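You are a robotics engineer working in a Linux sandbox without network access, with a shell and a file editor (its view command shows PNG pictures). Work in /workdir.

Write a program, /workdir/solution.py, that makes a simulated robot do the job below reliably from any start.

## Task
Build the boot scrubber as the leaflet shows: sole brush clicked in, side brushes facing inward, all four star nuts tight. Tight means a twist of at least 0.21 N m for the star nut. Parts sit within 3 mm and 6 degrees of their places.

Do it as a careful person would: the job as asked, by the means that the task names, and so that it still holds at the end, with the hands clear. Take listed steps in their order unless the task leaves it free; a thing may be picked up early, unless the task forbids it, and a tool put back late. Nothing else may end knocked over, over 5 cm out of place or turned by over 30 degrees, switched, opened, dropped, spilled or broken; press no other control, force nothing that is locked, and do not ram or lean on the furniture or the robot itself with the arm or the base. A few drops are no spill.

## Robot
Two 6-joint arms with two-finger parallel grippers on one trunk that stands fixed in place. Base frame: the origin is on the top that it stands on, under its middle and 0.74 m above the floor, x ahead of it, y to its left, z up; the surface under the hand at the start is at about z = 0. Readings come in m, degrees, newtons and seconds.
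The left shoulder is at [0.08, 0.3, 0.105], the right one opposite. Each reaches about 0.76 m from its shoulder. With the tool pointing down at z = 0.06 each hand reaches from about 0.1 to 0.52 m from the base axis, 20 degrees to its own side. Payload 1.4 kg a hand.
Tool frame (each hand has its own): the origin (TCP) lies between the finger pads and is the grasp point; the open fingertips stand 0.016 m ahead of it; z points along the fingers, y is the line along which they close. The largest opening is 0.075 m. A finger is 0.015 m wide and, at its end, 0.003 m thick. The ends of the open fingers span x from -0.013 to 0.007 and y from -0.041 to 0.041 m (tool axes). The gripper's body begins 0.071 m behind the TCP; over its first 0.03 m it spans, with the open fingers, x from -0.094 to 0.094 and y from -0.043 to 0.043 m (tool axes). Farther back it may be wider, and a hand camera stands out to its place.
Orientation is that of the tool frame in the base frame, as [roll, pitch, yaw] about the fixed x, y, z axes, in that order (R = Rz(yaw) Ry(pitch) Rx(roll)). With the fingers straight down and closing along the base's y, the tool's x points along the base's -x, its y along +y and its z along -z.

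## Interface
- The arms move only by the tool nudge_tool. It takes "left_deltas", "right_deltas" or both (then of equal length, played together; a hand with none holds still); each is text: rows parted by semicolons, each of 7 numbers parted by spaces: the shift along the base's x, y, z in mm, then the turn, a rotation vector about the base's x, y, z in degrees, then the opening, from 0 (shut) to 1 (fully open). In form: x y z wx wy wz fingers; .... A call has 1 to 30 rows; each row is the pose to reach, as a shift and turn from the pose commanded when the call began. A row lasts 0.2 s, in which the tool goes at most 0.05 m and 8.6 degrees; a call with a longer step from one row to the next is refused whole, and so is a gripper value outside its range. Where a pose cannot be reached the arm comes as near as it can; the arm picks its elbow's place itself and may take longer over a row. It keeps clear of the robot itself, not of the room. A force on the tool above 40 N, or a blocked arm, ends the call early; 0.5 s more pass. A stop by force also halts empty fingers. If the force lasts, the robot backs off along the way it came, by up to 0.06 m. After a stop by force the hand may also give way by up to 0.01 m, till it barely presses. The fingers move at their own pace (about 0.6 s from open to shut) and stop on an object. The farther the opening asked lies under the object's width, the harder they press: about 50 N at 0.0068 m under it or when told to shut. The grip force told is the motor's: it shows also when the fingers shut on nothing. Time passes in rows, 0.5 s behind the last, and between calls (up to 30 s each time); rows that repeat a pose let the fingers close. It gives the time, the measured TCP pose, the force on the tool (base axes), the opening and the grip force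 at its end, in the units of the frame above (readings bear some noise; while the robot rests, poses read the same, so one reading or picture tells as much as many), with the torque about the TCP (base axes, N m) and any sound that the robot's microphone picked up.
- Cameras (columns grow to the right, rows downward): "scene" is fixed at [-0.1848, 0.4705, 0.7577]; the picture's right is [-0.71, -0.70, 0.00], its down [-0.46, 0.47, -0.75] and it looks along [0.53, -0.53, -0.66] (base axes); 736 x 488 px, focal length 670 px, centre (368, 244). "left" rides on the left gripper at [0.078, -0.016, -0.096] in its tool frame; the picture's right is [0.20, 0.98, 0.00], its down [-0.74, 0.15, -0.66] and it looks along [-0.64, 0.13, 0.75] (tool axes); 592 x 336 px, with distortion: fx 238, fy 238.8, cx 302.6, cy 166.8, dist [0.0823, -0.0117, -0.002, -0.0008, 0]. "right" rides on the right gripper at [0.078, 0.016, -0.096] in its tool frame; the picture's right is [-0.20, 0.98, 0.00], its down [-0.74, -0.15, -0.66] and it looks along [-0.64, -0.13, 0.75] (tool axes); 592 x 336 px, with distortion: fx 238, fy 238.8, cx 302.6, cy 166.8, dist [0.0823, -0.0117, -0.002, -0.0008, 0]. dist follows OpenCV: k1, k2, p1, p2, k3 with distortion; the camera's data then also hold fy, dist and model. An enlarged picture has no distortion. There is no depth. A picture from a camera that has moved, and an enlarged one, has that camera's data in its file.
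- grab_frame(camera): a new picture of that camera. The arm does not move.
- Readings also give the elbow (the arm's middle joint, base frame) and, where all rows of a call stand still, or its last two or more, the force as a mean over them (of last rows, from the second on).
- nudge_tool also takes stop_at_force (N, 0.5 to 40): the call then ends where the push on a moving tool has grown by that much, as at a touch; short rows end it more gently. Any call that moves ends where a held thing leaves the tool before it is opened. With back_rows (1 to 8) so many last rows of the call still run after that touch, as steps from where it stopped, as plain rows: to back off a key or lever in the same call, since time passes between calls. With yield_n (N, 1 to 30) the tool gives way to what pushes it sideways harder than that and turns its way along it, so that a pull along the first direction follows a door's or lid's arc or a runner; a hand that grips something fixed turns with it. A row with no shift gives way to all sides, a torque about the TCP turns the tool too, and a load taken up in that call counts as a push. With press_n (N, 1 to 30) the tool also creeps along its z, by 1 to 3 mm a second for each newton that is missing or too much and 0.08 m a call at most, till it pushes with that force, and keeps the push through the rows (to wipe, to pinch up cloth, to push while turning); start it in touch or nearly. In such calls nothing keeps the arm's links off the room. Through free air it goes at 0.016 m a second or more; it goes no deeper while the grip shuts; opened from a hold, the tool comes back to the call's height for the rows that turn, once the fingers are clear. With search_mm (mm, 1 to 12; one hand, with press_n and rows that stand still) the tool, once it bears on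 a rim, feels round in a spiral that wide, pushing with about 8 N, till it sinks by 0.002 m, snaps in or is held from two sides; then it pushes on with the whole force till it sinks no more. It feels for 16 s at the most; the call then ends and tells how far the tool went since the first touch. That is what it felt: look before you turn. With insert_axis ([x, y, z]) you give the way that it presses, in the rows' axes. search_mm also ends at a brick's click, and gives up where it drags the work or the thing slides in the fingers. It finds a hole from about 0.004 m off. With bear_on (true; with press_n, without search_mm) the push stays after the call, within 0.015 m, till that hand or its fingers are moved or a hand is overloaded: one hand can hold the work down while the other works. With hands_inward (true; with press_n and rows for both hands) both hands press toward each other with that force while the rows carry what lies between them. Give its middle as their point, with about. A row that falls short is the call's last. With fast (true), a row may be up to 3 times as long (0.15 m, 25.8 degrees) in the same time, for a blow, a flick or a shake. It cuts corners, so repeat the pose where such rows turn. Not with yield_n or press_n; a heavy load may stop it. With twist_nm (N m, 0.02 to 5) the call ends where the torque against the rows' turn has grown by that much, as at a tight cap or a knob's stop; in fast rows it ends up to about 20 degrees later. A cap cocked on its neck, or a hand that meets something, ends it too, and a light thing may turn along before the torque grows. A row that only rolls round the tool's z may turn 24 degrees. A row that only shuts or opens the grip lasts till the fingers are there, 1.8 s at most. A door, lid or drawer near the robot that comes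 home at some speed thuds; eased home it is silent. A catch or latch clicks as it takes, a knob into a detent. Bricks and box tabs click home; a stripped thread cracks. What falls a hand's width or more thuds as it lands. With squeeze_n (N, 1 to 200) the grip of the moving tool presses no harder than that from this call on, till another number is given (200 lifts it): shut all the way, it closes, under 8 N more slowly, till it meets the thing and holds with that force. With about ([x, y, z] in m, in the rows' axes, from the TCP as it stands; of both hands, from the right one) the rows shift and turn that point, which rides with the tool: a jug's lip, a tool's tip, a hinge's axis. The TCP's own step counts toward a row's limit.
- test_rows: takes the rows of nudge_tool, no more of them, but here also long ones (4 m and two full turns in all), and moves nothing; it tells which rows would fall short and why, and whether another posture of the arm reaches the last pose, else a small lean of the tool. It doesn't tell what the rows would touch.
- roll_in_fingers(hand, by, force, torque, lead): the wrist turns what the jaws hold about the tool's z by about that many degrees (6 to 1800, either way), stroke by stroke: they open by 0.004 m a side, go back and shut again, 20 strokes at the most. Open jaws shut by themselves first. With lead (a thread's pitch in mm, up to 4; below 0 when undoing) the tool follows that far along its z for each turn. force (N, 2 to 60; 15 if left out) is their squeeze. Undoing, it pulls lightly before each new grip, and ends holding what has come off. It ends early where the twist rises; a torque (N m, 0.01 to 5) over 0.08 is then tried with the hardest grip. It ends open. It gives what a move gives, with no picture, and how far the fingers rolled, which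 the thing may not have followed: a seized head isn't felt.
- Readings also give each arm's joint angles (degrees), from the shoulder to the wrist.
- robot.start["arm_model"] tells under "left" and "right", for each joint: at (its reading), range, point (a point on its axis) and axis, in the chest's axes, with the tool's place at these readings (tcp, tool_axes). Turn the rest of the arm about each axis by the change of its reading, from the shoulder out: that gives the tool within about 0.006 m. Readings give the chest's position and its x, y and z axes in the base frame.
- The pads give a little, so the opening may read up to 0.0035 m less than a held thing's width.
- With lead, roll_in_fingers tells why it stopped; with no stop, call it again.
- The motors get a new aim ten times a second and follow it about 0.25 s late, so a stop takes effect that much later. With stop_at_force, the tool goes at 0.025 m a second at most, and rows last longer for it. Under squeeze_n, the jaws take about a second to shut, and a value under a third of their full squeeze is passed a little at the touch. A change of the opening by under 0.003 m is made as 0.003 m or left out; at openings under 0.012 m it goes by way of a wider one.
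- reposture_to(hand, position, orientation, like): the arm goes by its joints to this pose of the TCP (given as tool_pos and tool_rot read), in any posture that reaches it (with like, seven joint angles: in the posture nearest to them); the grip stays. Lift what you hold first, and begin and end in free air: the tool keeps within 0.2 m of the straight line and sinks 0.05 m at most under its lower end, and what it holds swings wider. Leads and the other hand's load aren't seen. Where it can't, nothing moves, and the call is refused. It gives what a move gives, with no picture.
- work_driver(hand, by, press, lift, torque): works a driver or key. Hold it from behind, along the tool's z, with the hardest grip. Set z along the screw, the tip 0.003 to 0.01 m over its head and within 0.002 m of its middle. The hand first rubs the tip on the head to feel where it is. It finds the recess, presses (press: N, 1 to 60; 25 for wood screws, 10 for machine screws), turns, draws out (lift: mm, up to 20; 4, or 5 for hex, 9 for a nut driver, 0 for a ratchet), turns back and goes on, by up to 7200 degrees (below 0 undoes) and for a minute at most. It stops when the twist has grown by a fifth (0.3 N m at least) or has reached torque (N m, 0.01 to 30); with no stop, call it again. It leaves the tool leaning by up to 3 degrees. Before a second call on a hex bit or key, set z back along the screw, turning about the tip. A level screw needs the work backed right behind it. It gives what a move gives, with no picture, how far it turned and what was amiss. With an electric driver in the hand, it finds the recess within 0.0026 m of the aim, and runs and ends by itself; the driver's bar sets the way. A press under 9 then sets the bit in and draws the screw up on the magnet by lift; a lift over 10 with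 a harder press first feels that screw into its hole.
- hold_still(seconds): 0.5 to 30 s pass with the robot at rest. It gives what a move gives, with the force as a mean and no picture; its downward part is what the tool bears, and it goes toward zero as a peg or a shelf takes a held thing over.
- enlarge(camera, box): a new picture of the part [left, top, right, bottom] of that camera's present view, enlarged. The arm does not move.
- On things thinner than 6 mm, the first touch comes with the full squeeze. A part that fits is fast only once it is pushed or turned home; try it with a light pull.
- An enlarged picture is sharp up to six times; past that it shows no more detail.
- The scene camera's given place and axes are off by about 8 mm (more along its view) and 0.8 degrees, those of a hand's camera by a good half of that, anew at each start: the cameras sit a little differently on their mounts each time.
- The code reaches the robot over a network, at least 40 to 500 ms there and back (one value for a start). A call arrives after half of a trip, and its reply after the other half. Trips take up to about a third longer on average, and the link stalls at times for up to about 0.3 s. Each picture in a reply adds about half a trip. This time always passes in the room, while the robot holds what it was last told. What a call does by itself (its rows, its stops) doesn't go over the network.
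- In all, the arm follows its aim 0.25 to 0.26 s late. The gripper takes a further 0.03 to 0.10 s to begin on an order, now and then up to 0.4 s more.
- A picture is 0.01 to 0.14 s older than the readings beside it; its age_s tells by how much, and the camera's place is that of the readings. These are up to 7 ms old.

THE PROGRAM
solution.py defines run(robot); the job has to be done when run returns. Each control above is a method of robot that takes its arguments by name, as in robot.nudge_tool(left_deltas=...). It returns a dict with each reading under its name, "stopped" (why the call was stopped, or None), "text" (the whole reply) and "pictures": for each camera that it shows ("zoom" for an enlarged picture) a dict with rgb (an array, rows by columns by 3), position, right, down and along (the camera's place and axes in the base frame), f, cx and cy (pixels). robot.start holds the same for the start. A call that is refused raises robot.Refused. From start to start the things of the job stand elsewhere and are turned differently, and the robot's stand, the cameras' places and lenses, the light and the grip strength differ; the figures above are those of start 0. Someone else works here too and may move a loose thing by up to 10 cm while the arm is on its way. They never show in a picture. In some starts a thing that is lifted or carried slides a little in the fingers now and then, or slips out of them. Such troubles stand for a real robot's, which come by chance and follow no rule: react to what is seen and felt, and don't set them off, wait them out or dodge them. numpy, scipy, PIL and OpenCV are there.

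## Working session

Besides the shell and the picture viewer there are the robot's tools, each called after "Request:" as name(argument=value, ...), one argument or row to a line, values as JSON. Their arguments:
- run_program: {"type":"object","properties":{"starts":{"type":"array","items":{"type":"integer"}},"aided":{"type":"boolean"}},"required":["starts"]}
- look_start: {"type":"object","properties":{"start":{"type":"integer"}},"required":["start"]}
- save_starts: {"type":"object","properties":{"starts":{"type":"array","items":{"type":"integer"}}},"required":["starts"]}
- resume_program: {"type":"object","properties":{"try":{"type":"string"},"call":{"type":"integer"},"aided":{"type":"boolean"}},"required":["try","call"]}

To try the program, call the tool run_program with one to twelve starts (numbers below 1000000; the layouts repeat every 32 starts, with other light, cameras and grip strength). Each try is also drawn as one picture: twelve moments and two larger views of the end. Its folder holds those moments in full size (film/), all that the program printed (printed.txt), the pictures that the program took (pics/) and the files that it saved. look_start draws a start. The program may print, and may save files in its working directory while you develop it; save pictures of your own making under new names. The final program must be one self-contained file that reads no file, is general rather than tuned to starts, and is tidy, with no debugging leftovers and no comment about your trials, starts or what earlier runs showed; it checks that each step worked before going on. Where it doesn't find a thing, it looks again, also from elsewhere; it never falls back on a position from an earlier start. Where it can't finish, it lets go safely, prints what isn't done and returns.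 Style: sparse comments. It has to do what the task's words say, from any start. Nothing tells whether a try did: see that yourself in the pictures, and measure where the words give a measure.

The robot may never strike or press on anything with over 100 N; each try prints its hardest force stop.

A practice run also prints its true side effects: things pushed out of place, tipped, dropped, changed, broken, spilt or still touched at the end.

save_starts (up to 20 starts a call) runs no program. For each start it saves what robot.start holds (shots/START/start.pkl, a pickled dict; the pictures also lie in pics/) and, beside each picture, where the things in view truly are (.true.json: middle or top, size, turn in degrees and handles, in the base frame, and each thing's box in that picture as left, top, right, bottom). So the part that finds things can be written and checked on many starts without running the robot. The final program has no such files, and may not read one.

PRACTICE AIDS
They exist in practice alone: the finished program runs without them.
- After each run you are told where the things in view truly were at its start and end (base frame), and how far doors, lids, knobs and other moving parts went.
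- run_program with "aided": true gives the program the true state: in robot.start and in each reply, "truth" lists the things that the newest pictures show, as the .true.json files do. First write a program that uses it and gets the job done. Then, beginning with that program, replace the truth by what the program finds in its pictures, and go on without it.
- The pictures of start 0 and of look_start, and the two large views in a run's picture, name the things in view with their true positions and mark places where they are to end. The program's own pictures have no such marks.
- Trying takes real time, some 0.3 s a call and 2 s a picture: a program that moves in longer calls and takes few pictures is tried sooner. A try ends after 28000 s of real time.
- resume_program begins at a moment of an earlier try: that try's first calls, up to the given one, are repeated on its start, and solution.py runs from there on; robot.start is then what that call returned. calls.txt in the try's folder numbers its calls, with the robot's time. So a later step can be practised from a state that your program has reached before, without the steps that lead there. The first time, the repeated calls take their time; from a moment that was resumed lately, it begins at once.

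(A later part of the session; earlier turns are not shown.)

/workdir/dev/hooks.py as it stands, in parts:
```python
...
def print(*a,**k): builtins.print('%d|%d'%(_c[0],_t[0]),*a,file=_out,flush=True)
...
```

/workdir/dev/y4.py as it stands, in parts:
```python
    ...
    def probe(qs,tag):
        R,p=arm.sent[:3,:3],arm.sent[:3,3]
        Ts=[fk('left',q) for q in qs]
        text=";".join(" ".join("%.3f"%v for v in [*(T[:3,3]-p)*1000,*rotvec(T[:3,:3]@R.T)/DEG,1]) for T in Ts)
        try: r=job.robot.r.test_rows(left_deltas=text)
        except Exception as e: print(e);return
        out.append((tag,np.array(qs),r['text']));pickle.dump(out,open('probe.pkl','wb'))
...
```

```bash
cd /workdir && tail -5 runs/020_start5/out.txt; python3 - <<'E'
import pickle
o=pickle.load(open('runs/020_start5/probe.pkl','rb'));print(len(o))
for k in (0,1,2,3,-1,-2,-3): print(o[k][0],len(o[k][1]),o[k][2][:500])
E
```

```text
213
base 26 left hand would fall short: row 23, 24, 25, 26 (row 23: the arm would meet the robot's body; short by 0.003 m and 0.0 degrees; no clear posture reaches the last pose from here)
base 26 left hand would fall short: row 26 (row 26: the arm would meet the robot's body; short by 0.007 m and 0.0 degrees; no clear posture reaches the last pose from here; it does with the tool turned by [-13.0, -6.0, 4.0] degrees about the base axes)
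base 26 left hand would fall short: row 22, 23, 24, 25, 26 (row 22: the arm would meet the robot's body; short by 0.009 m and 0.0 degrees; no clear posture reaches the last pose from here)
base 26 left hand would fall short: row 25, 26 (row 25: the arm would meet the robot's body; short by 0.007 m and 0.0 degrees; no clear posture reaches the last pose from here)
pole 28 every row is in reach
pole 28 left hand would fall short: row 19, 20, 21, 22, 23, 24, 25, 26, 27, 28 (row 19: the arm would meet the robot's body; short by 0.012 m and 2.0 degrees; no clear posture reaches the last pose from here)
pole 28 left hand would fall short: row 21, 22, 23, 24, 25, 26, 27, 28 (row 21: the arm would meet the robot's body; short by 0.006 m and 1.0 degrees; no clear posture reaches the last pose from here; it does with the tool turned by [-29.0, 2.0, -8.0] degrees about the base axes)
```

```bash
cd /workdir && wc -l src/*.py dev/*.py && cat build.sh
```

```text
   155 src/a_kin.py
   279 src/b_vis.py
   169 src/c_parts.py
   122 src/d_cal.py
   146 src/e_arm.py
   191 src/f_cell.py
   143 src/h_job.py
     1 dev/blob.py
    36 dev/dims.py
    43 dev/fing.py
    30 dev/held.py
    84 dev/hooks.py
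    21 dev/kin0.py
    33 dev/layouts.py
    27 dev/lib.py
    13 dev/mont.py
    20 dev/offline.py
   117 dev/p_kin.py
    21 dev/p_models.py
    51 dev/p_probe.py
   263 dev/p_vis.py
    14 dev/t1.py
    14 dev/t10.py
    14 dev/t11.py
    14 dev/t12.py
    10 dev/t13.py
    10 dev/t2.py
    25 dev/t3.py
    19 dev/t4.py
    16 dev/t5.py
    50 dev/t6.py
    48 dev/t7.py
    14 dev/t8.py
    17 dev/t9.py
    35 dev/tools.py
    16 dev/x1.py
    17 dev/x2.py
    23 dev/x3.py
    17 dev/x4.py
    12 dev/x5.py
    18 dev/x6.py
    42 dev/y1.py
    26 dev/y2.py
    33 dev/y3.py
    23 dev/y4.py
  2492 total
#!/bin/bash
# ./build.sh [dev files...]  -> solution.py
cd /workdir; cat src/*.py "$@" > solution.py; python3 -m py_compile solution.py && wc -l solution.py
```

```bash
cd /workdir && cat src/a_kin.py src/b_vis.py
```

```text
"""Builds the boot scrubber: sole brush, scraper bar, spacer sleeves, side brushes, star nuts."""
import cv2
import numpy as np
from scipy.spatial import ConvexHull
from scipy.spatial.transform import Rotation

HANDS = ("left", "right")
UP = np.array([0.0, 0.0, 1.0])
DEG = np.pi / 180


def rot(v):
    return cv2.Rodrigues(np.asarray(v, float))[0]


def rotvec(R):
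    return Rotation.from_matrix(R).as_rotvec()


def rz(a):
    c, s = np.cos(a), np.sin(a)
    return np.array([[c, -s, 0], [s, c, 0], [0, 0, 1.0]])


def ry(a):
    c, s = np.cos(a), np.sin(a)
    return np.array([[c, 0, s], [0, 1.0, 0], [-s, 0, c]])


def rx(a):
    c, s = np.cos(a), np.sin(a)
    return np.array([[1.0, 0, 0], [0, c, -s], [0, s, c]])


def pose(R=None, p=(0, 0, 0)):
    T = np.eye(4)
    if R is not None:
        T[:3, :3] = R
    T[:3, 3] = p
    return T


def inv(T):
    return pose(T[:3, :3].T, -T[:3, :3].T @ T[:3, 3])


def apply(T, P):
    return np.asarray(P, float) @ T[:3, :3].T + T[:3, 3]


def unit(v):
    v = np.asarray(v, float)
    return v / (np.linalg.norm(v, axis=-1, keepdims=True) + 1e-12)


def wrap(a):
    return (a + np.pi) % (2 * np.pi) - np.pi


def ramp(x, a, b):
    return np.clip((x - a) / (b - a), 0, 1)


def twist(x):
    return pose(rot(x[3:6]), x[:3])


def untwist(T):
    return np.r_[T[:3, 3], rotvec(T[:3, :3])]


def shifted(T, d):
    return pose(T[:3, :3], T[:3, 3] + d)


def backed(T, d):
    return shifted(T, -d * T[:3, 2])


def between(A, B, u):
    return pose(rot(u * rotvec(B[:3, :3] @ A[:3, :3].T)) @ A[:3, :3], A[:3, 3] + u * (B[:3, 3] - A[:3, 3]))


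def apart(A, B):
    """Distance and angle between two poses."""
    cos = (np.sum(A[:3, :3] * B[:3, :3]) - 1) / 2
    return np.linalg.norm(A[:3, 3] - B[:3, 3]), np.arccos(np.clip(cos, -1, 1))


def yaw_of(T):
    return np.arctan2(T[1, 0] - T[0, 1], T[0, 0] + T[1, 1])


# ---------------------------------------------------------------- arm geometry

BASE = {"left": np.array([0.06, 0.3, 0.105]), "right": np.array([0.06, -0.3, 0.105])}
Q_LOW = np.radians([-148, -88, 2, -88, -88, -118])
Q_HIGH = np.radians([148, 118, 175, 88, 88, 118])
FLANGE = np.array([[0, 0, 1.0], [0, 1, 0], [-1, 0, 0]])
FORE = np.hypot(0.245, 0.06)
FORE_TILT = np.arctan2(0.06, 0.245)


def chain(hand, q):
    """Tool pose, and the point and axis of each joint."""
    R1 = rz(q[0])
    R2 = R1 @ ry(q[1])
    R3 = R1 @ ry(q[1] + q[2] - np.pi / 2)
    R4 = R1 @ ry(q[1] + q[2] + q[3] - np.pi / 2)
    R6 = R4 @ rz(q[4]) @ rx(q[5])
    shoulder = BASE[hand] + R1[:, 0] * 0.02
    elbow = shoulder + R2[:, 2] * 0.264
    wrist = elbow + R3 @ [0.245, 0, 0.06]
    centre = wrist + R4[:, 0] * 0.074
    T = pose(R6 @ FLANGE, centre + R6 @ [0.1663, 0, -0.044])
    points = np.array([BASE[hand], shoulder, elbow, wrist, centre, centre])
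    return T, points, np.array([UP, R1[:, 1], R1[:, 1], R1[:, 1], R4[:, 2], R6[:, 0]])


def fk(hand, q):
    return chain(hand, q)[0]


def ik(hand, T):
    """Joint angles for a tool pose, limits unchecked; None beyond the arm's length."""
    R6 = T[:3, :3] @ FLANGE.T
    w = T[:3, 3] - R6 @ [0.1663, 0, -0.044] - BASE[hand]
    q1 = np.arctan2(w[1], w[0])
    A = rz(-q1) @ R6
    q5 = np.arcsin(np.clip(A[1, 0], -1, 1))
    pitch = np.arctan2(-A[2, 0], A[0, 0])
    q6 = np.arctan2(-A[1, 2], A[1, 1])
    r = np.hypot(w[0], w[1]) - 0.02 - 0.074 * np.cos(pitch)
    z = w[2] + 0.074 * np.sin(pitch)
    d = np.hypot(r, z)
    if not 0.05 < d < 0.264 + FORE - 1e-4:
        return None
    q2 = np.arctan2(r, z) - np.arccos((0.264 ** 2 + d * d - FORE ** 2) / (2 * 0.264 * d))
    q3 = np.pi + FORE_TILT - np.arccos((0.264 ** 2 + FORE ** 2 - d * d) / (2 * 0.264 * FORE))
    return np.array([q1, q2, q3, wrap(pitch - q2 - q3 + np.pi / 2), q5, q6])


def margin(q):
    """Degrees to the nearest joint limit."""
    return -90.0 if q is None else float(np.degrees(min((q - Q_LOW).min(), (Q_HIGH - q).min())))


def read_pose(reply, hand):
    R = Rotation.from_euler("xyz", reply[hand + "_tool_rot"], degrees=True).as_matrix()
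    return pose(R, reply[hand + "_tool_pos"])


def tool_down(heading, lean=0.0):
    """Fingers down, the camera behind them as seen along heading, the tips leaning toward heading."""
    return rz(heading) @ ry(np.pi / 2 - lean) @ FLANGE


# ---------------------------------------------------------------- pictures and shapes

GREEN, WOOD, DARK, METAL, HOLE = range(5)


def sample(img, uv):
    flat = np.ascontiguousarray(uv.reshape(-1, 2), np.float32)
    grid = np.pad(flat, ((0, -len(flat) % 512), (0, 0))).reshape(-1, 512, 2)
    out = cv2.remap(img, grid, None, cv2.INTER_LINEAR, borderMode=cv2.BORDER_REPLICATE)
    return out.reshape(-1, *img.shape[2:])[:len(flat)].reshape(uv.shape[:-1] + img.shape[2:])


def grey_balance(rgb):
    """Channel gains that make the table neutral."""
    px = cv2.blur(rgb, (5, 5))[::3, ::3].reshape(-1, 3).astype(np.float32) + 4
    px = px[(px.mean(1) > 70) & (px.max(1) < 250)]
    log = np.log(px) - np.log(px).mean(1, keepdims=True)
    mid = np.zeros(3)
    for width in (0.1, 0.07, 0.05, 0.035, 0.025, 0.025):
        w = np.exp(-0.5 * ((log - mid) ** 2).sum(1) / width ** 2) + 1e-12
        mid = w @ log / w.sum()
    return np.exp(-mid).astype(np.float32)


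class View:
    """A picture with its lens; T is the camera's pose, hides are shapes (with poses) in the way."""

    def __init__(self, pic, gains):
        axes = np.array([pic["right"], pic["down"], pic["along"]], float).T
        u, _, vt = np.linalg.svd(axes)
        self.T = pose(u @ vt, pic["position"])
        self.f = np.array([pic["f"], pic.get("fy", pic["f"])], float)
        self.c = np.array([pic["cx"], pic["cy"]], float) - 0.5
        self.dist = np.array(pic["dist"], float) if "dist" in pic else None
        self.rgb, self.gains = pic["rgb"], gains
        self.size = np.array(self.rgb.shape[1::-1])
        self.hides = []
        self._maps = None

    def maps(self):
        """Smoothed colour, and how much each pixel looks like each material."""
        if self._maps is None:
            img = cv2.GaussianBlur(self.rgb.astype(np.float32) * self.gains, (0, 0), 0.8)
            r, g, b = cv2.split(np.log(img + 6))
            light = img.mean(2)
            green = ramp(g - np.maximum(r, b * 0.5 + r * 0.5), 0.07, 0.17)
            wood = ramp(r - b, 0.2, 0.4) * ramp(g - b, 0.08, 0.2)
            dark = ramp(light, 95, 60) * (1 - green) * (1 - wood)
            self._maps = img, cv2.merge([green, wood, dark.astype(np.float32)])
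        return self._maps

    def pixels(self, Pc):
        xy = Pc[..., :2] / np.maximum(Pc[..., 2:], 1e-4)
        if self.dist is not None:
            k1, k2, p1, p2, k3 = self.dist
            x, y = xy[..., 0], xy[..., 1]
            r2 = np.minimum(x * x + y * y, 3.0)
            k = 1 + r2 * (k1 + r2 * (k2 + r2 * k3))
            xy = np.stack([x * k + 2 * p1 * x * y + p2 * (r2 + 2 * x * x),
                           y * k + p1 * (r2 + 2 * y * y) + 2 * p2 * x * y], -1)
        return xy * self.f + self.c

    def project(self, P):
        return self.pixels(apply(inv(self.T), P))

    def rays(self, uv):
        xy = (np.asarray(uv, float) - self.c) / self.f
        if self.dist is not None:
            xy = cv2.undistortPoints(xy.reshape(-1, 1, 2), np.eye(3), self.dist).reshape(xy.shape)
        return np.concatenate([xy, np.ones_like(xy[..., :1])], -1) @ self.T[:3, :3].T

    def on_plane(self, uv, z):
        d = self.rays(uv)
        return self.T[:3, 3] + d * ((z - self.T[2, 3]) / np.minimum(d[..., 2:], -1e-3))

    def inside(self, uv, border=3):
        return ((uv > border) & (uv < self.size - 1 - border)).all(-1)


def ring(r, n=40, centre=(0, 0)):
    a = np.arange(n) * 2 * np.pi / n
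    return np.c_[np.cos(a), np.sin(a)] * np.reshape(r, (-1, 1)) + centre


def rect(x0, x1, y0, y1):
    (x0, x1), (y0, y1) = sorted((x0, x1)), sorted((y0, y1))
    return np.array([[x0, y0], [x1, y0], [x1, y1], [x0, y1]], float)


def rounded(hx, hy, r):
    a = np.linspace(0, np.pi / 2, 9)
    return np.vstack([np.c_[np.cos(a + k * np.pi / 2), np.sin(a + k * np.pi / 2)] * r + [sx * (hx - r), sy * (hy - r)]
                      for k, (sx, sy) in enumerate(((1, 1), (-1, 1), (-1, -1), (1, -1)))])


class Shape:
    """Edge samples and convex solids of a thing; the builders take mm."""

    def __init__(self, step=3.0):
        self.step = step
        self.rows, self.solids, self.hulls = [], [], []

    def edge(self, a, b, n1, n2, smooth, stuff, weight):
        n = max(1, round(np.linalg.norm(b - a) / self.step))
        for u in (np.arange(n) + 0.5) / n if weight else ():
            self.rows.append([*(a + (b - a) * u) / 1000, *unit(b - a), *n1, *n2, smooth, stuff, weight])

    def solid(self, points, shrink=0.3):
        points = np.array(points, float) / 1000
        planes = ConvexHull(points).equations
        planes = planes[np.unique(planes.round(5), axis=0, return_index=True)[1]]
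        self.solids.append((planes, shrink / 1000))
        self.hulls.append(points)
        return self

    def prism(self, poly, z0, z1, stuff, top=1.0, side=1.0, foot=1.0, shrink=0.3):
        nxt = np.roll(poly, -1, 0)
        normals = np.c_[unit((nxt - poly)[:, ::-1] * [1, -1]), np.zeros(len(poly))]
        for i, (a, b, n) in enumerate(zip(poly, nxt, normals)):
            self.edge(np.r_[a, z1], np.r_[b, z1], UP, n, 0, stuff, top)
            self.edge(np.r_[b, z0], np.r_[a, z0], -UP, n, 0, stuff, foot)
            self.edge(np.r_[a, z0], np.r_[a, z1], normals[i - 1], n, len(poly) > 8, stuff, side)
        hull = poly[np.unique((poly @ ring(1, 16).T + 1e-6 * poly @ ring(1, 16)[:, ::-1].T).argmax(0))]
        hull = poly if len(poly) <= 8 else hull
        return self.solid([[*p, z] for p in hull for z in (z0, z1)], shrink)

    def bore(self, centre, r, z, facing=1, weight=1.5):
        poly = ring(r, 20, centre)[::facing]
        for a, b in zip(poly, np.roll(poly, -1, 0)):
            self.edge(np.r_[a, z], np.r_[b, z], UP * facing, np.zeros(3), 0, HOLE, weight)
        return self

    def done(self):
        rows = np.array(self.rows).reshape(-1, 15)
        self.P, self.D, self.n1, self.n2 = (rows[:, i:i + 3] for i in (0, 3, 6, 9))
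        self.smooth, self.stuff, self.weight = rows[:, 12] > 0, rows[:, 13].astype(int), rows[:, 14]
        self.corners = np.vstack(self.hulls)
        self.low, self.high = self.corners.min(0), self.corners.max(0)
        self.middle = (self.low + self.high) / 2
        self.boxes = np.array([[h.min(0), h.max(0)] for h in self.hulls])
        return self

    def gap(self, P, r, within=0.03):
        """The least distance to balls (P, r) in this shape's frame, told up to within."""
        near = (np.maximum(self.low - P, P - self.high).max(1) - r) < within
        P, r, least = P[near], r[near], within
        for (planes, _), (low, high) in zip(self.solids, self.boxes) if len(P) else ():
            boxed = np.linalg.norm(np.maximum(np.maximum(low - P, P - high), 0), axis=1)
            near = boxed - r < least
            if near.any():
                d = (P[near] @ planes[:, :3].T + planes[:, 3]).max(1)
                least = min(least, (np.where(d > 0, np.maximum(d, boxed[near]), d) - r[near]).min())
        return least

    def blocks(self, eye, P, grow=0.0):
        """Which of the points P this shape hides from eye (both in its own frame)."""
        hit = np.zeros(len(P), bool)
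        for planes, shrink in self.solids:
            at = planes[:, :3] @ eye + planes[:, 3] + shrink - grow
            slope = (P - eye) @ planes[:, :3].T
            t = -at / np.where(np.abs(slope) < 1e-12, 1e-12, slope)
            enter = np.where(slope < 0, t, 0).max(1)
            leave = np.where(slope >= 0, t, 1).min(1)
            hit |= np.maximum(enter, 0) < np.minimum(leave, 1)
        return hit

    def seen_from(self, eye):
        """Indices of the visible samples, their tangents with the solid on the left, and which are outlines."""
        a = ((eye - self.P) * self.n1).sum(1) > 0
        b = ((eye - self.P) * self.n2).sum(1) > 0
        i = np.flatnonzero(np.where(self.smooth, a != b, a | b))
        i = i[~self.blocks(eye, self.P[i])]
        return i, self.D[i] * np.where(a[i], 1, -1)[:, None], (a != b)[i]


def hidden(view, P, hides):
    out = np.zeros(len(P), bool)
    for shape, T in hides:
        G = inv(T)
        eye, middle = apply(G, view.T[:3, 3]), shape.middle
        Q = apply(G, P)
        d = unit(Q - eye)
        close = np.linalg.norm(np.cross(middle - eye, d), axis=1) < np.linalg.norm(shape.high - middle) + 0.003
        close &= ~out
        if close.any():
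            out[close] = shape.blocks(eye, Q[close])
    return out


def edge_profiles(view, shape, T, reach, hides=()):
    """Edge strength along the normals of a shape at pose T."""
    M = inv(view.T) @ T
    i, D, outline = shape.seen_from(inv(M)[:3, 3])
    Pc = apply(M, shape.P[i])
    uv = view.pixels(Pc)
    keep = (Pc[:, 2] > 0.02) & view.inside(uv)
    keep[keep] = ~hidden(view, apply(T, shape.P[i[keep]]), [*view.hides, *hides])
    i, D, outline, Pc, uv = i[keep], D[keep], outline[keep], Pc[keep], uv[keep]
    if not len(i):
        return None
    along = unit(view.pixels(Pc + 1e-4 * D @ M[:3, :3].T) - uv)
    out = along[:, ::-1] * [-1, 1]
    img, stuffs = view.maps()
    at = uv[:, None] + out[:, None] * np.arange(-reach - 4, reach + 5)[:, None]
    colour = sum(sample(img, at + along[:, None] * s) for s in (-1.5, 0, 1.5)) / 3
    grad = (colour[:, 4:-2] - colour[:, 2:-4]) / (colour[:, 3:-3].mean(2, keepdims=True) * 0.5 + 60)
    sharp = np.sqrt((grad ** 2).sum(2) + 3 * ((grad - grad.mean(2, keepdims=True)) ** 2).sum(2))
    stuff = shape.stuff[i]
    like = np.take_along_axis(sample(stuffs, at), np.minimum(stuff, DARK)[:, None, None], 2)[..., 0]
    inner, outer = like[:, :-6], like[:, 6:]
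    trust = np.where(outline[:, None], inner * (1 - 0.6 * outer), 0.6 * inner * outer)
    trust[stuff == METAL] = 0.8
    trust[stuff == HOLE] = grad[stuff == HOLE].mean(2) > 0
    trust *= view.inside(at[:, 3:-3], 1)
    return dict(i=i, uv=uv, out=out, sharp=sharp, trust=trust)


def match_edges(view, shape, T, reach, hides=()):
    """For each visible sample of the shape, the nearest convincing edge."""
    e = edge_profiles(view, shape, T, reach, hides)
    if e is None:
        return None
    s = e["sharp"]
    mid = s[:, 1:-1]
    offsets = np.arange(-reach, reach + 1)
    worth = mid / (mid + 0.12) * ramp(mid, 0.025, 0.07) * e["trust"][:, 1:-1] * (mid >= s[:, :-2]) * (mid > s[:, 2:])
    k = (worth * np.exp(-0.7 * (offsets / reach) ** 2)).argmax(1)
    n = np.arange(len(k))
    a, b, c = s[n, k], s[n, k + 1], s[n, k + 2]
    shift = offsets[k] + np.clip(0.5 * (a - c) / np.minimum(a - 2 * b + c, -1e-6), -0.5, 0.5)
    return dict(P=shape.P[e["i"]], uv=e["uv"] + e["out"] * shift[:, None], out=e["out"],
                worth=worth[n, k], weight=shape.weight[e["i"]])


class Fit:
    """Fits a shape's pose to the edges in some views, from a guess T with the given spread (in its own frame).

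    reaches are the search ranges in metres, round by round. support is the share of edges that were found.
    """

    def __init__(self, views, shape, T, spread, reaches, hides=(), start=None):
        spread = np.asarray(spread, float)
        prior = np.linalg.inv(spread) if spread.ndim == 2 else np.diag(spread ** -2)
        x = np.zeros(6) if start is None else np.array(start, float)
        self.T, self.x, self.info, self.support, self.count = T @ twist(x), x, np.zeros((6, 6)), 0.0, 0
        for reach in reaches:
            parts = [p for p in (self.rows(v, shape, reach, hides) for v in views) if p is not None]
            if not parts:
                self.support = 0.0
                break
            r, J, scale, weight, worth = (np.concatenate(c) for c in zip(*parts))
            dx = np.zeros(6)
            for shrink in (2.0, 1.4, 1.0, 0.8, 0.7, 0.7):
                w = weight * worth / (1 + ((r + J @ dx) / (scale * shrink)) ** 2) ** 2 / (1.5 * scale) ** 2
                self.info = (J.T * w) @ J
                dx = -np.linalg.solve(prior + self.info, prior @ self.x + (J.T * w) @ r)
            self.T = self.T @ twist(dx)
            self.x = untwist(inv(T) @ self.T)
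            near = np.exp(-0.5 * ((r + J @ dx) / np.maximum(scale, 1.2)) ** 2)
            self.support = float((weight * ramp(worth, 0, 0.3) * near).sum() / (weight.sum() + 10))
            self.count = len(r)
        self.cov = np.linalg.inv(prior + self.info)

    def rows(self, view, shape, reach, hides):
        M = inv(view.T) @ self.T
        depth = max(np.linalg.norm(apply(M, shape.middle)), 0.08)
        px = int(np.clip(reach * view.f[0] / depth, 3, 60))
        m = match_edges(view, shape, self.T, px, hides)
        if m is None:
            return None
        moved = np.array([apply(M @ twist(d), m["P"]) for d in np.vstack([np.zeros(6), np.eye(6) * 1e-5])])
        r = ((view.pixels(moved) - m["uv"]) * m["out"]).sum(2)
        return r[0], (r[1:] - r[0]).T / 1e-5, np.full(len(r[0]), max(0.35 * px, 0.9)), m["weight"], m["worth"]


def best_fit(starts, *args):
    return max((Fit(*args, start=x) for x in starts), key=lambda fit: fit.support)
```

```bash
cd /workdir && cat src/c_parts.py src/d_cal.py
```

```text
# ---------------------------------------------------------------- the parts (mm)

PLATE, STUD_TOP, MID_Y, SLOT_Y = 15.0, 115.0, 14.5, -93.5
STUDS = [(a * 96.0, MID_Y + b * 62.0) for a in (-1, 1) for b in (-1, 1)]


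def frame_shape():
    s = Shape(4).prism(rounded(124.45, 112.0, 17.7), PLATE - 10.6, PLATE, GREEN, foot=0.5)
    for at in STUDS:
        s.prism(ring(3.9, 24, at), PLATE, STUD_TOP - 1.3, METAL, top=0, foot=0)
        s.prism(ring(2.9, 12, at), STUD_TOP - 1.3, STUD_TOP - 0.3, METAL, side=0, foot=0)
    for a in (-1, 1):
        for b in (-1, 1):
            s.prism(rect(a * 27.6, a * 31, MID_Y + b * 50, MID_Y + b * 80.7), PLATE, PLATE + 4.8, GREEN, .5, .5, .5)
            s.prism(rect(a * 65, a * 80.5, SLOT_Y + b * 3, SLOT_Y + b * 8.9), PLATE, PLATE + 24, GREEN, .6, .6, .6)
        s.prism(rect(-27.6, 27.6, MID_Y + a * 80.7, MID_Y + a * 84.2), PLATE, PLATE + 4.8, GREEN, .5, .5, .5)
        s.prism(rect(a * 80.5, a * 87.8, SLOT_Y - 8.9, SLOT_Y + 8.9), PLATE, PLATE + 24, GREEN, .6, .6, .6)
    return s.done()


def sole_shape():
    s = Shape().prism(rect(-27, 27, -80, 80), 0, 17.5, WOOD)
    return s.prism(rect(-23, 23, -60, 60), 17.5, 46, DARK, 0, 0, 0, shrink=-1.5).done()


def side_shape():
    s = Shape().prism(rect(-26, -2, -88, 88), 0, 44, WOOD).prism(rect(-2, 26, -80, 80), 3, 41, WOOD, 0, 0, 0)
    for y in (-62, 62):
        s.bore((-14, y), 4.8, 44).bore((-14, y), 4.8, 0, -1)
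    return s.done()


def stand_shape():
    s = Shape().prism(rect(-65, 65, -30, 30), 0, 8.5, WOOD)
    for a in (-1, 1):
        for b in (-1, 1):
            s.prism(rect(a * 40, a * 60, b * 3.6, b * 16), 8.5, 24.5, WOOD)
    return s.done()


def nut_shape():
    a = np.arange(56) * 2 * np.pi / 56
    star = ring(13.67 + 1.76 * np.cos(7 * a) + 0.27 * np.cos(14 * a), 56)
    s = Shape(1.5).prism(star, 5.5, 17.5, DARK, shrink=2.5).prism(ring(9.2, 24), 0, 5.5, DARK, top=0)
    return s.bore((0, 0), 4.1, 17.5).done()


def board_shape():
    s = Shape(5).prism(rect(-210, 210, -27.5, 27.5), 0, 8.5, WOOD)
    for k in range(8):
        s.prism(ring(3.45, 12, ((k - 3.5) * 50, 0)), 8.5, 19.5, WOOD)
    return s.done()


SHAPES = {
    "frame": frame_shape(),
    "sole brush": sole_shape(),
    "scraper bar": Shape().prism(rect(-80, 80, -2.5, 2.5), 0, 45, METAL).done(),
    "sleeve": Shape(1.5).prism(ring(9.0), 0, 38, METAL).bore((0, 0), 4.4, 38).bore((0, 0), 4.4, 0, -1).done(),
    "side brush": side_shape(),
    "nut": nut_shape(),
    "stand": stand_shape(),
    "board": board_shape(),
    "leaflet": Shape().solid([[x, y, z] for x in (-210, 210) for y, z in ((0, 0), (193, 0), (134, 265))]).done(),
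    "wall": Shape().prism(rect(-1500, 1500, 0, 300), 0, 1500, WOOD, 0, 0, 0).done(),
}


def fixtures():
    """The robot's own mounts and its camera pole."""
    s = Shape().prism(ring(48, 12), 0, 35, METAL, 0, 0, 0)
    s.solid([[x + dx, y, z] for x, y in ring(30, 8) for dx, z in ((0, 30), (-160, 543))])
    for y in (-300, 300):
        s.prism(ring(50, 12, (60, y)), 0, 150, METAL, 0, 0, 0).prism(rect(20, 100, y - 100, y + 100), 0, 8, METAL, 0, 0, 0)
    return s.done()


def finger_shape(side):
    """One finger in the tool's frame when shut, a little larger than life."""
    cuts = ((18, -14, 7, 4), (-46, -60, 7, 29), (-70, -95, 7, 29))
    return Shape().solid([[x, side * y, z] for z, x0, x1, t in cuts for x in (x0, x1) for y in (0, t)], -1).done()


def finger_outline():
    """The outlines of the open fingers, as their camera sees them."""
    line = np.array([[7.29, 18.87, -42], [7.14, 7.27, -14], [6.84, 4.74, 1], [6.81, 2.1, 15],
                     [4, 0, 13.73], [-3.99, 0, 13.61], [-15.19, -0.14, 1], [-39.08, 1.38, -26]]) + [0, 37.45, 0]
    s = Shape(1.5).solid(np.eye(4)[:, :3])
    for points in (line, line[::-1] * [1, -1, 1]):
        for k in (0, 1, 2, 4, 5, 6):
            s.edge(points[k], points[k + 1], np.array([0.6, 0, -0.8]), np.zeros(3), 0, HOLE, 1)
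    return s.done()


def finger_balls():
    balls = []
    for z in (13.5, 8, 2, -5, -13, -22, -32, -43, -56):
        r = max(np.interp(-z, [-16, 0, 48], [3, 7, 27]) / 2, 2.5)
        back = np.interp(-z, [-16, 9, 26, 39, 49], [-13, -28, -48, -68, -95])
        balls += [[x, r - 0.5, z, r] for x in np.linspace(back + r, 7 - r, int((7 - back) / (1.6 * r)) + 1)]
    return np.array(balls) / 1000


def filled(shape):
    """Balls that roughly fill a shape's bounding box."""
    size = shape.high - shape.low
    r = min(size.min() / 2, 0.009)
    axes = [np.linspace(a + r, b - r, int((b - a - 2 * r) / 0.016) + 2) for a, b in zip(shape.low, shape.high)]
    P = np.unique(np.stack(np.meshgrid(*axes), -1).reshape(-1, 3).round(5), axis=0)
    return np.c_[P, np.full(len(P), r)]


FIXTURES = fixtures()
FINGERS = {side: finger_shape(side) for side in (-1, 1)}
FINGER_BALLS, FINGER_OUTLINE = finger_balls(), finger_outline()
PALM = Shape().prism(rect(-95, 8, -60, 60), -190, -60, DARK, 0, 0, 0).done()
PALM_BALLS = np.array([[x, y, -80, 19] for x in (-76, -45, -14) for y in (-36, -12, 12, 36)]
                      + [[-44, 0, z, r] for z, r in ((-112, 34), (-145, 38), (-175, 42))]
                      + [[x, 0, -120 + (x + 14) * 0.26, 10] for x in (0, 18, 36, 54)]) / 1000
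BALLS = {kind: filled(shape) for kind, shape in SHAPES.items() if kind not in ("wall", "leaflet", "frame")}


class Thing:
    def __init__(self, kind, T):
        self.kind, self.shape, self.T = kind, SHAPES[kind], T
        self.seat = None

    def middle(self):
        return apply(self.T, self.shape.middle)


def mm(x, y, z, turn=0.0):
    return pose(rz(turn * DEG), np.array([x, y, z]) / 1000)


def grips(heading, leans, best, height, along=0, pad=0):
    """Tool poses on a part, each with a cost; height is that of the lowest fingertip."""
    out = []
    for lean in np.radians(leans):
        z = height + 14.5 * np.cos(lean) + max(7 * np.sin(lean), -7 * np.sin(lean))
        at = rz(heading * DEG) @ [-along - pad * np.sin(lean), 0, z] / 1000
        out.append((pose(tool_down(heading * DEG, lean), at), abs(lean / DEG - best) / 25))
    return out


def turns(n):
    return [pose(rz(2 * np.pi * k / n)) for k in range(n)]


GRIPS = {
    "sole brush": grips(90, range(-20, 41, 10), 10, 3, 21),
    "scraper bar": grips(0, range(-20, 46, 10), 15, 17, 21),
    "sleeve": grips(0, range(-20, 51, 10), 20, 14),
    "side brush": sum((grips(a, range(-30, 41, 10), 10, 11) for a in (90, -90)), []),
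    "nut": grips(0, (-20, -10, 0, 5, 10, 15, 20, 25, 30, 35, 40, 45), 10, 4, 1.5, 10),
}
ALIKE = {"sole brush": turns(2), "scraper bar": turns(2), "sleeve": turns(18), "side brush": turns(1), "nut": turns(14)}
WIDTH = {"sole brush": 0.054, "scraper bar": 0.005, "sleeve": 0.018, "side brush": 0.052, "nut": 0.0295}
WEIGHT = {"sole brush": 1.7, "scraper bar": 2.8, "sleeve": 0.3, "side brush": 1.8, "nut": 0.2}
SEATS = {
    "sole brush": [mm(0, MID_Y, PLATE)],
    "scraper bar": [mm(0, SLOT_Y, PLATE)],
    "sleeve": [mm(x, y, PLATE) for x, y in STUDS],
    "side brush": [mm(-82, MID_Y, PLATE + 38), mm(82, MID_Y, PLATE + 38, 180)],
    "nut": [mm(x, y, PLATE + 82) for x, y in STUDS],
}
ENTRY = {"sole brush": 0.0048, "scraper bar": 0.024, "sleeve": 0.1, "side brush": 0.062, "nut": 0.018}


# ---------------------------------------------------------------- calibration

PLAY = np.radians([-0.13, -0.04, 0, -0.03, -0.07, -0.07])
SLOP = np.radians([0.06, 0.04, 0.04, 0.07, 0.07, 0.07])


def adjoint(T):
    R, (x, y, z) = T[:3, :3], T[:3, 3]
    return np.block([[R, np.array([[0, -z, y], [z, 0, -x], [-y, x, 0]]) @ R], [np.zeros((3, 3)), R]])


def levers(q):
    fore = FORE * np.cos(q[1] + q[2] - np.pi / 2 - FORE_TILT)
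    return np.array([0.264 * np.sin(q[1]) + 0.75 * fore, fore])


class Calibration:
    """The frame's place and the errors of the cameras and arms, from sightings of the frame.

    Each arm has joint offsets (6), a base shift (3), a camera mount error (6) and sag (2).
    """

    SLOT = {"scene": 3, "left": 9, "right": 26}

    def __init__(self, start):
        self.scene = View(start["pictures"]["scene"], 1).T
        self.mount = {h: inv(read_pose(start, h)) @ View(start["pictures"][h], 1).T for h in HANDS}
        arm = np.r_[np.radians([0.8, 0.8, 0.8, 4, 1.5, 4]), [0.011] * 3, 0.0025, 0.0025, 0.006, [0.3 * DEG] * 3, 0.012, 0.017]
        self.cov = np.diag(np.r_[0.05, 0.05, 0.2, 0.006, 0.006, 0.012, [0.6 * DEG] * 3, arm, arm] ** 2)
        self.x = np.zeros(43)
        self.x[[24, 25, 41, 42]] = 0.017, 0.03, 0.017, 0.03
        self.sightings = []
        self.settle()

    def settle(self):
        """Folds the sightings so far into the prior."""
        self.mean, self.prior, self.sightings = self.x.copy(), np.linalg.inv(self.cov), []

    def loosen(self, spread, place=None):
        """Allows for the frame having shifted."""
        if place is not None:
            self.x[:3] = *place[:2, 3], yaw_of(place)
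        self.cov[:3, :3] += np.diag([spread, spread, spread * 8]) ** 2
        self.settle()

    def sight_fingers(self, hand, views):
        """Finds how a hand's camera sits, from its pictures of the open fingers."""
        k = slice(self.SLOT[hand] + 9, self.SLOT[hand] + 15)
        A = adjoint(self.mount[hand])
        for view in views:
            view.T, view.hides = self.mount[hand], []
        fit = best_fit([A[:, 2] * d for d in np.arange(-3, 4) * 0.006], views, FINGER_OUTLINE, np.eye(4),
                       A @ self.cov[k, k] @ A.T, [0.008, 0.005, 0.003, 0.002, 0.001, 0.001, 0.001])
        if fit.support > 0.5:
            self.mount[hand] = inv(fit.T) @ self.mount[hand]
            self.cov[k, k] = np.diag(np.r_[0.0002, 0.0002, 0.0006, [0.08 * DEG] * 3] ** 2)
            self.settle()
        return fit

    def frame(self):
        return pose(rz(self.x[2]), [*self.x[:2], 0])

    def errors(self, hand):
        return self.x[self.SLOT[hand]:][:17]

    def true_joints(self, hand, q):
        p = self.errors(hand)
        return q + p[:6] + np.r_[0, p[15:] * levers(q), 0, 0, 0]

    def tool(self, hand, q):
        return shifted(fk(hand, self.true_joints(hand, q)), self.errors(hand)[6:9])

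    def joints(self, hand, T):
        """The readings at which the tool truly is at T."""
        q = ik(hand, shifted(T, -self.errors(hand)[6:9]))
        return None if q is None else 2 * q - self.true_joints(hand, q)

    def eye(self, hand):
        return self.mount[hand] @ twist(self.errors(hand)[9:15])

    def camera(self, name, q=None):
        """A camera's pose, how it moves with the parameters, and its unexplained spread (twists in the room)."""
        J, k = np.zeros((6, 43)), self.SLOT[name]
        if name == "scene":
            C = self.scene @ twist(self.x[3:9])
            J[:, 3:9] = adjoint(C)
            return C, J, np.zeros((6, 6))
        T, points, axes = chain(name, self.true_joints(name, q))
        shift = self.errors(name)[6:9]
        C = shifted(T, shift) @ self.eye(name)
        joints = np.c_[np.cross(points + shift, axes), axes].T
        J[:, k:k + 17] = np.c_[joints, np.eye(6)[:, :3], adjoint(C), joints[:, 1:3] * levers(q)]
        return C, J, joints * SLOP ** 2 @ joints.T

    def frame_in_view(self, name, q):
        """The frame's pose in a camera, how it moves with the parameters and its unexplained spread."""
        C, J, slop = self.camera(name, q)
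        F = self.frame()
        A = adjoint(inv(F))
        J = -A @ J
        J[:2, :2], J[5, 2] = F[:2, :2].T, 1
        return inv(C) @ F, J, A @ slop @ A.T + np.diag([0.00015] * 3 + [0.0007] * 3) ** 2

    def spread(self, name, q):
        _, J, noise = self.frame_in_view(name, q)
        return J @ self.cov @ J.T + noise

    def add(self, name, q, M, info):
        self.sightings.append((name, q, M, np.linalg.inv(info + np.eye(6) * 25)))
        for softness in (400, 100, 40, 25):
            H, g = self.prior.copy(), self.prior @ (self.x - self.mean)
            for name, q, M, cov in self.sightings:
                expected, J, noise = self.frame_in_view(name, q)
                r, W = untwist(inv(M) @ expected), np.linalg.inv(cov + noise)
                if softness < 400 or M is not self.sightings[-1][2]:
                    W = W / (1 + r @ W @ r / softness)
                H += J.T @ W @ J
                g += J.T @ W @ r
            self.cov = np.linalg.inv(H)
            self.x = self.x - self.cov @ g
```

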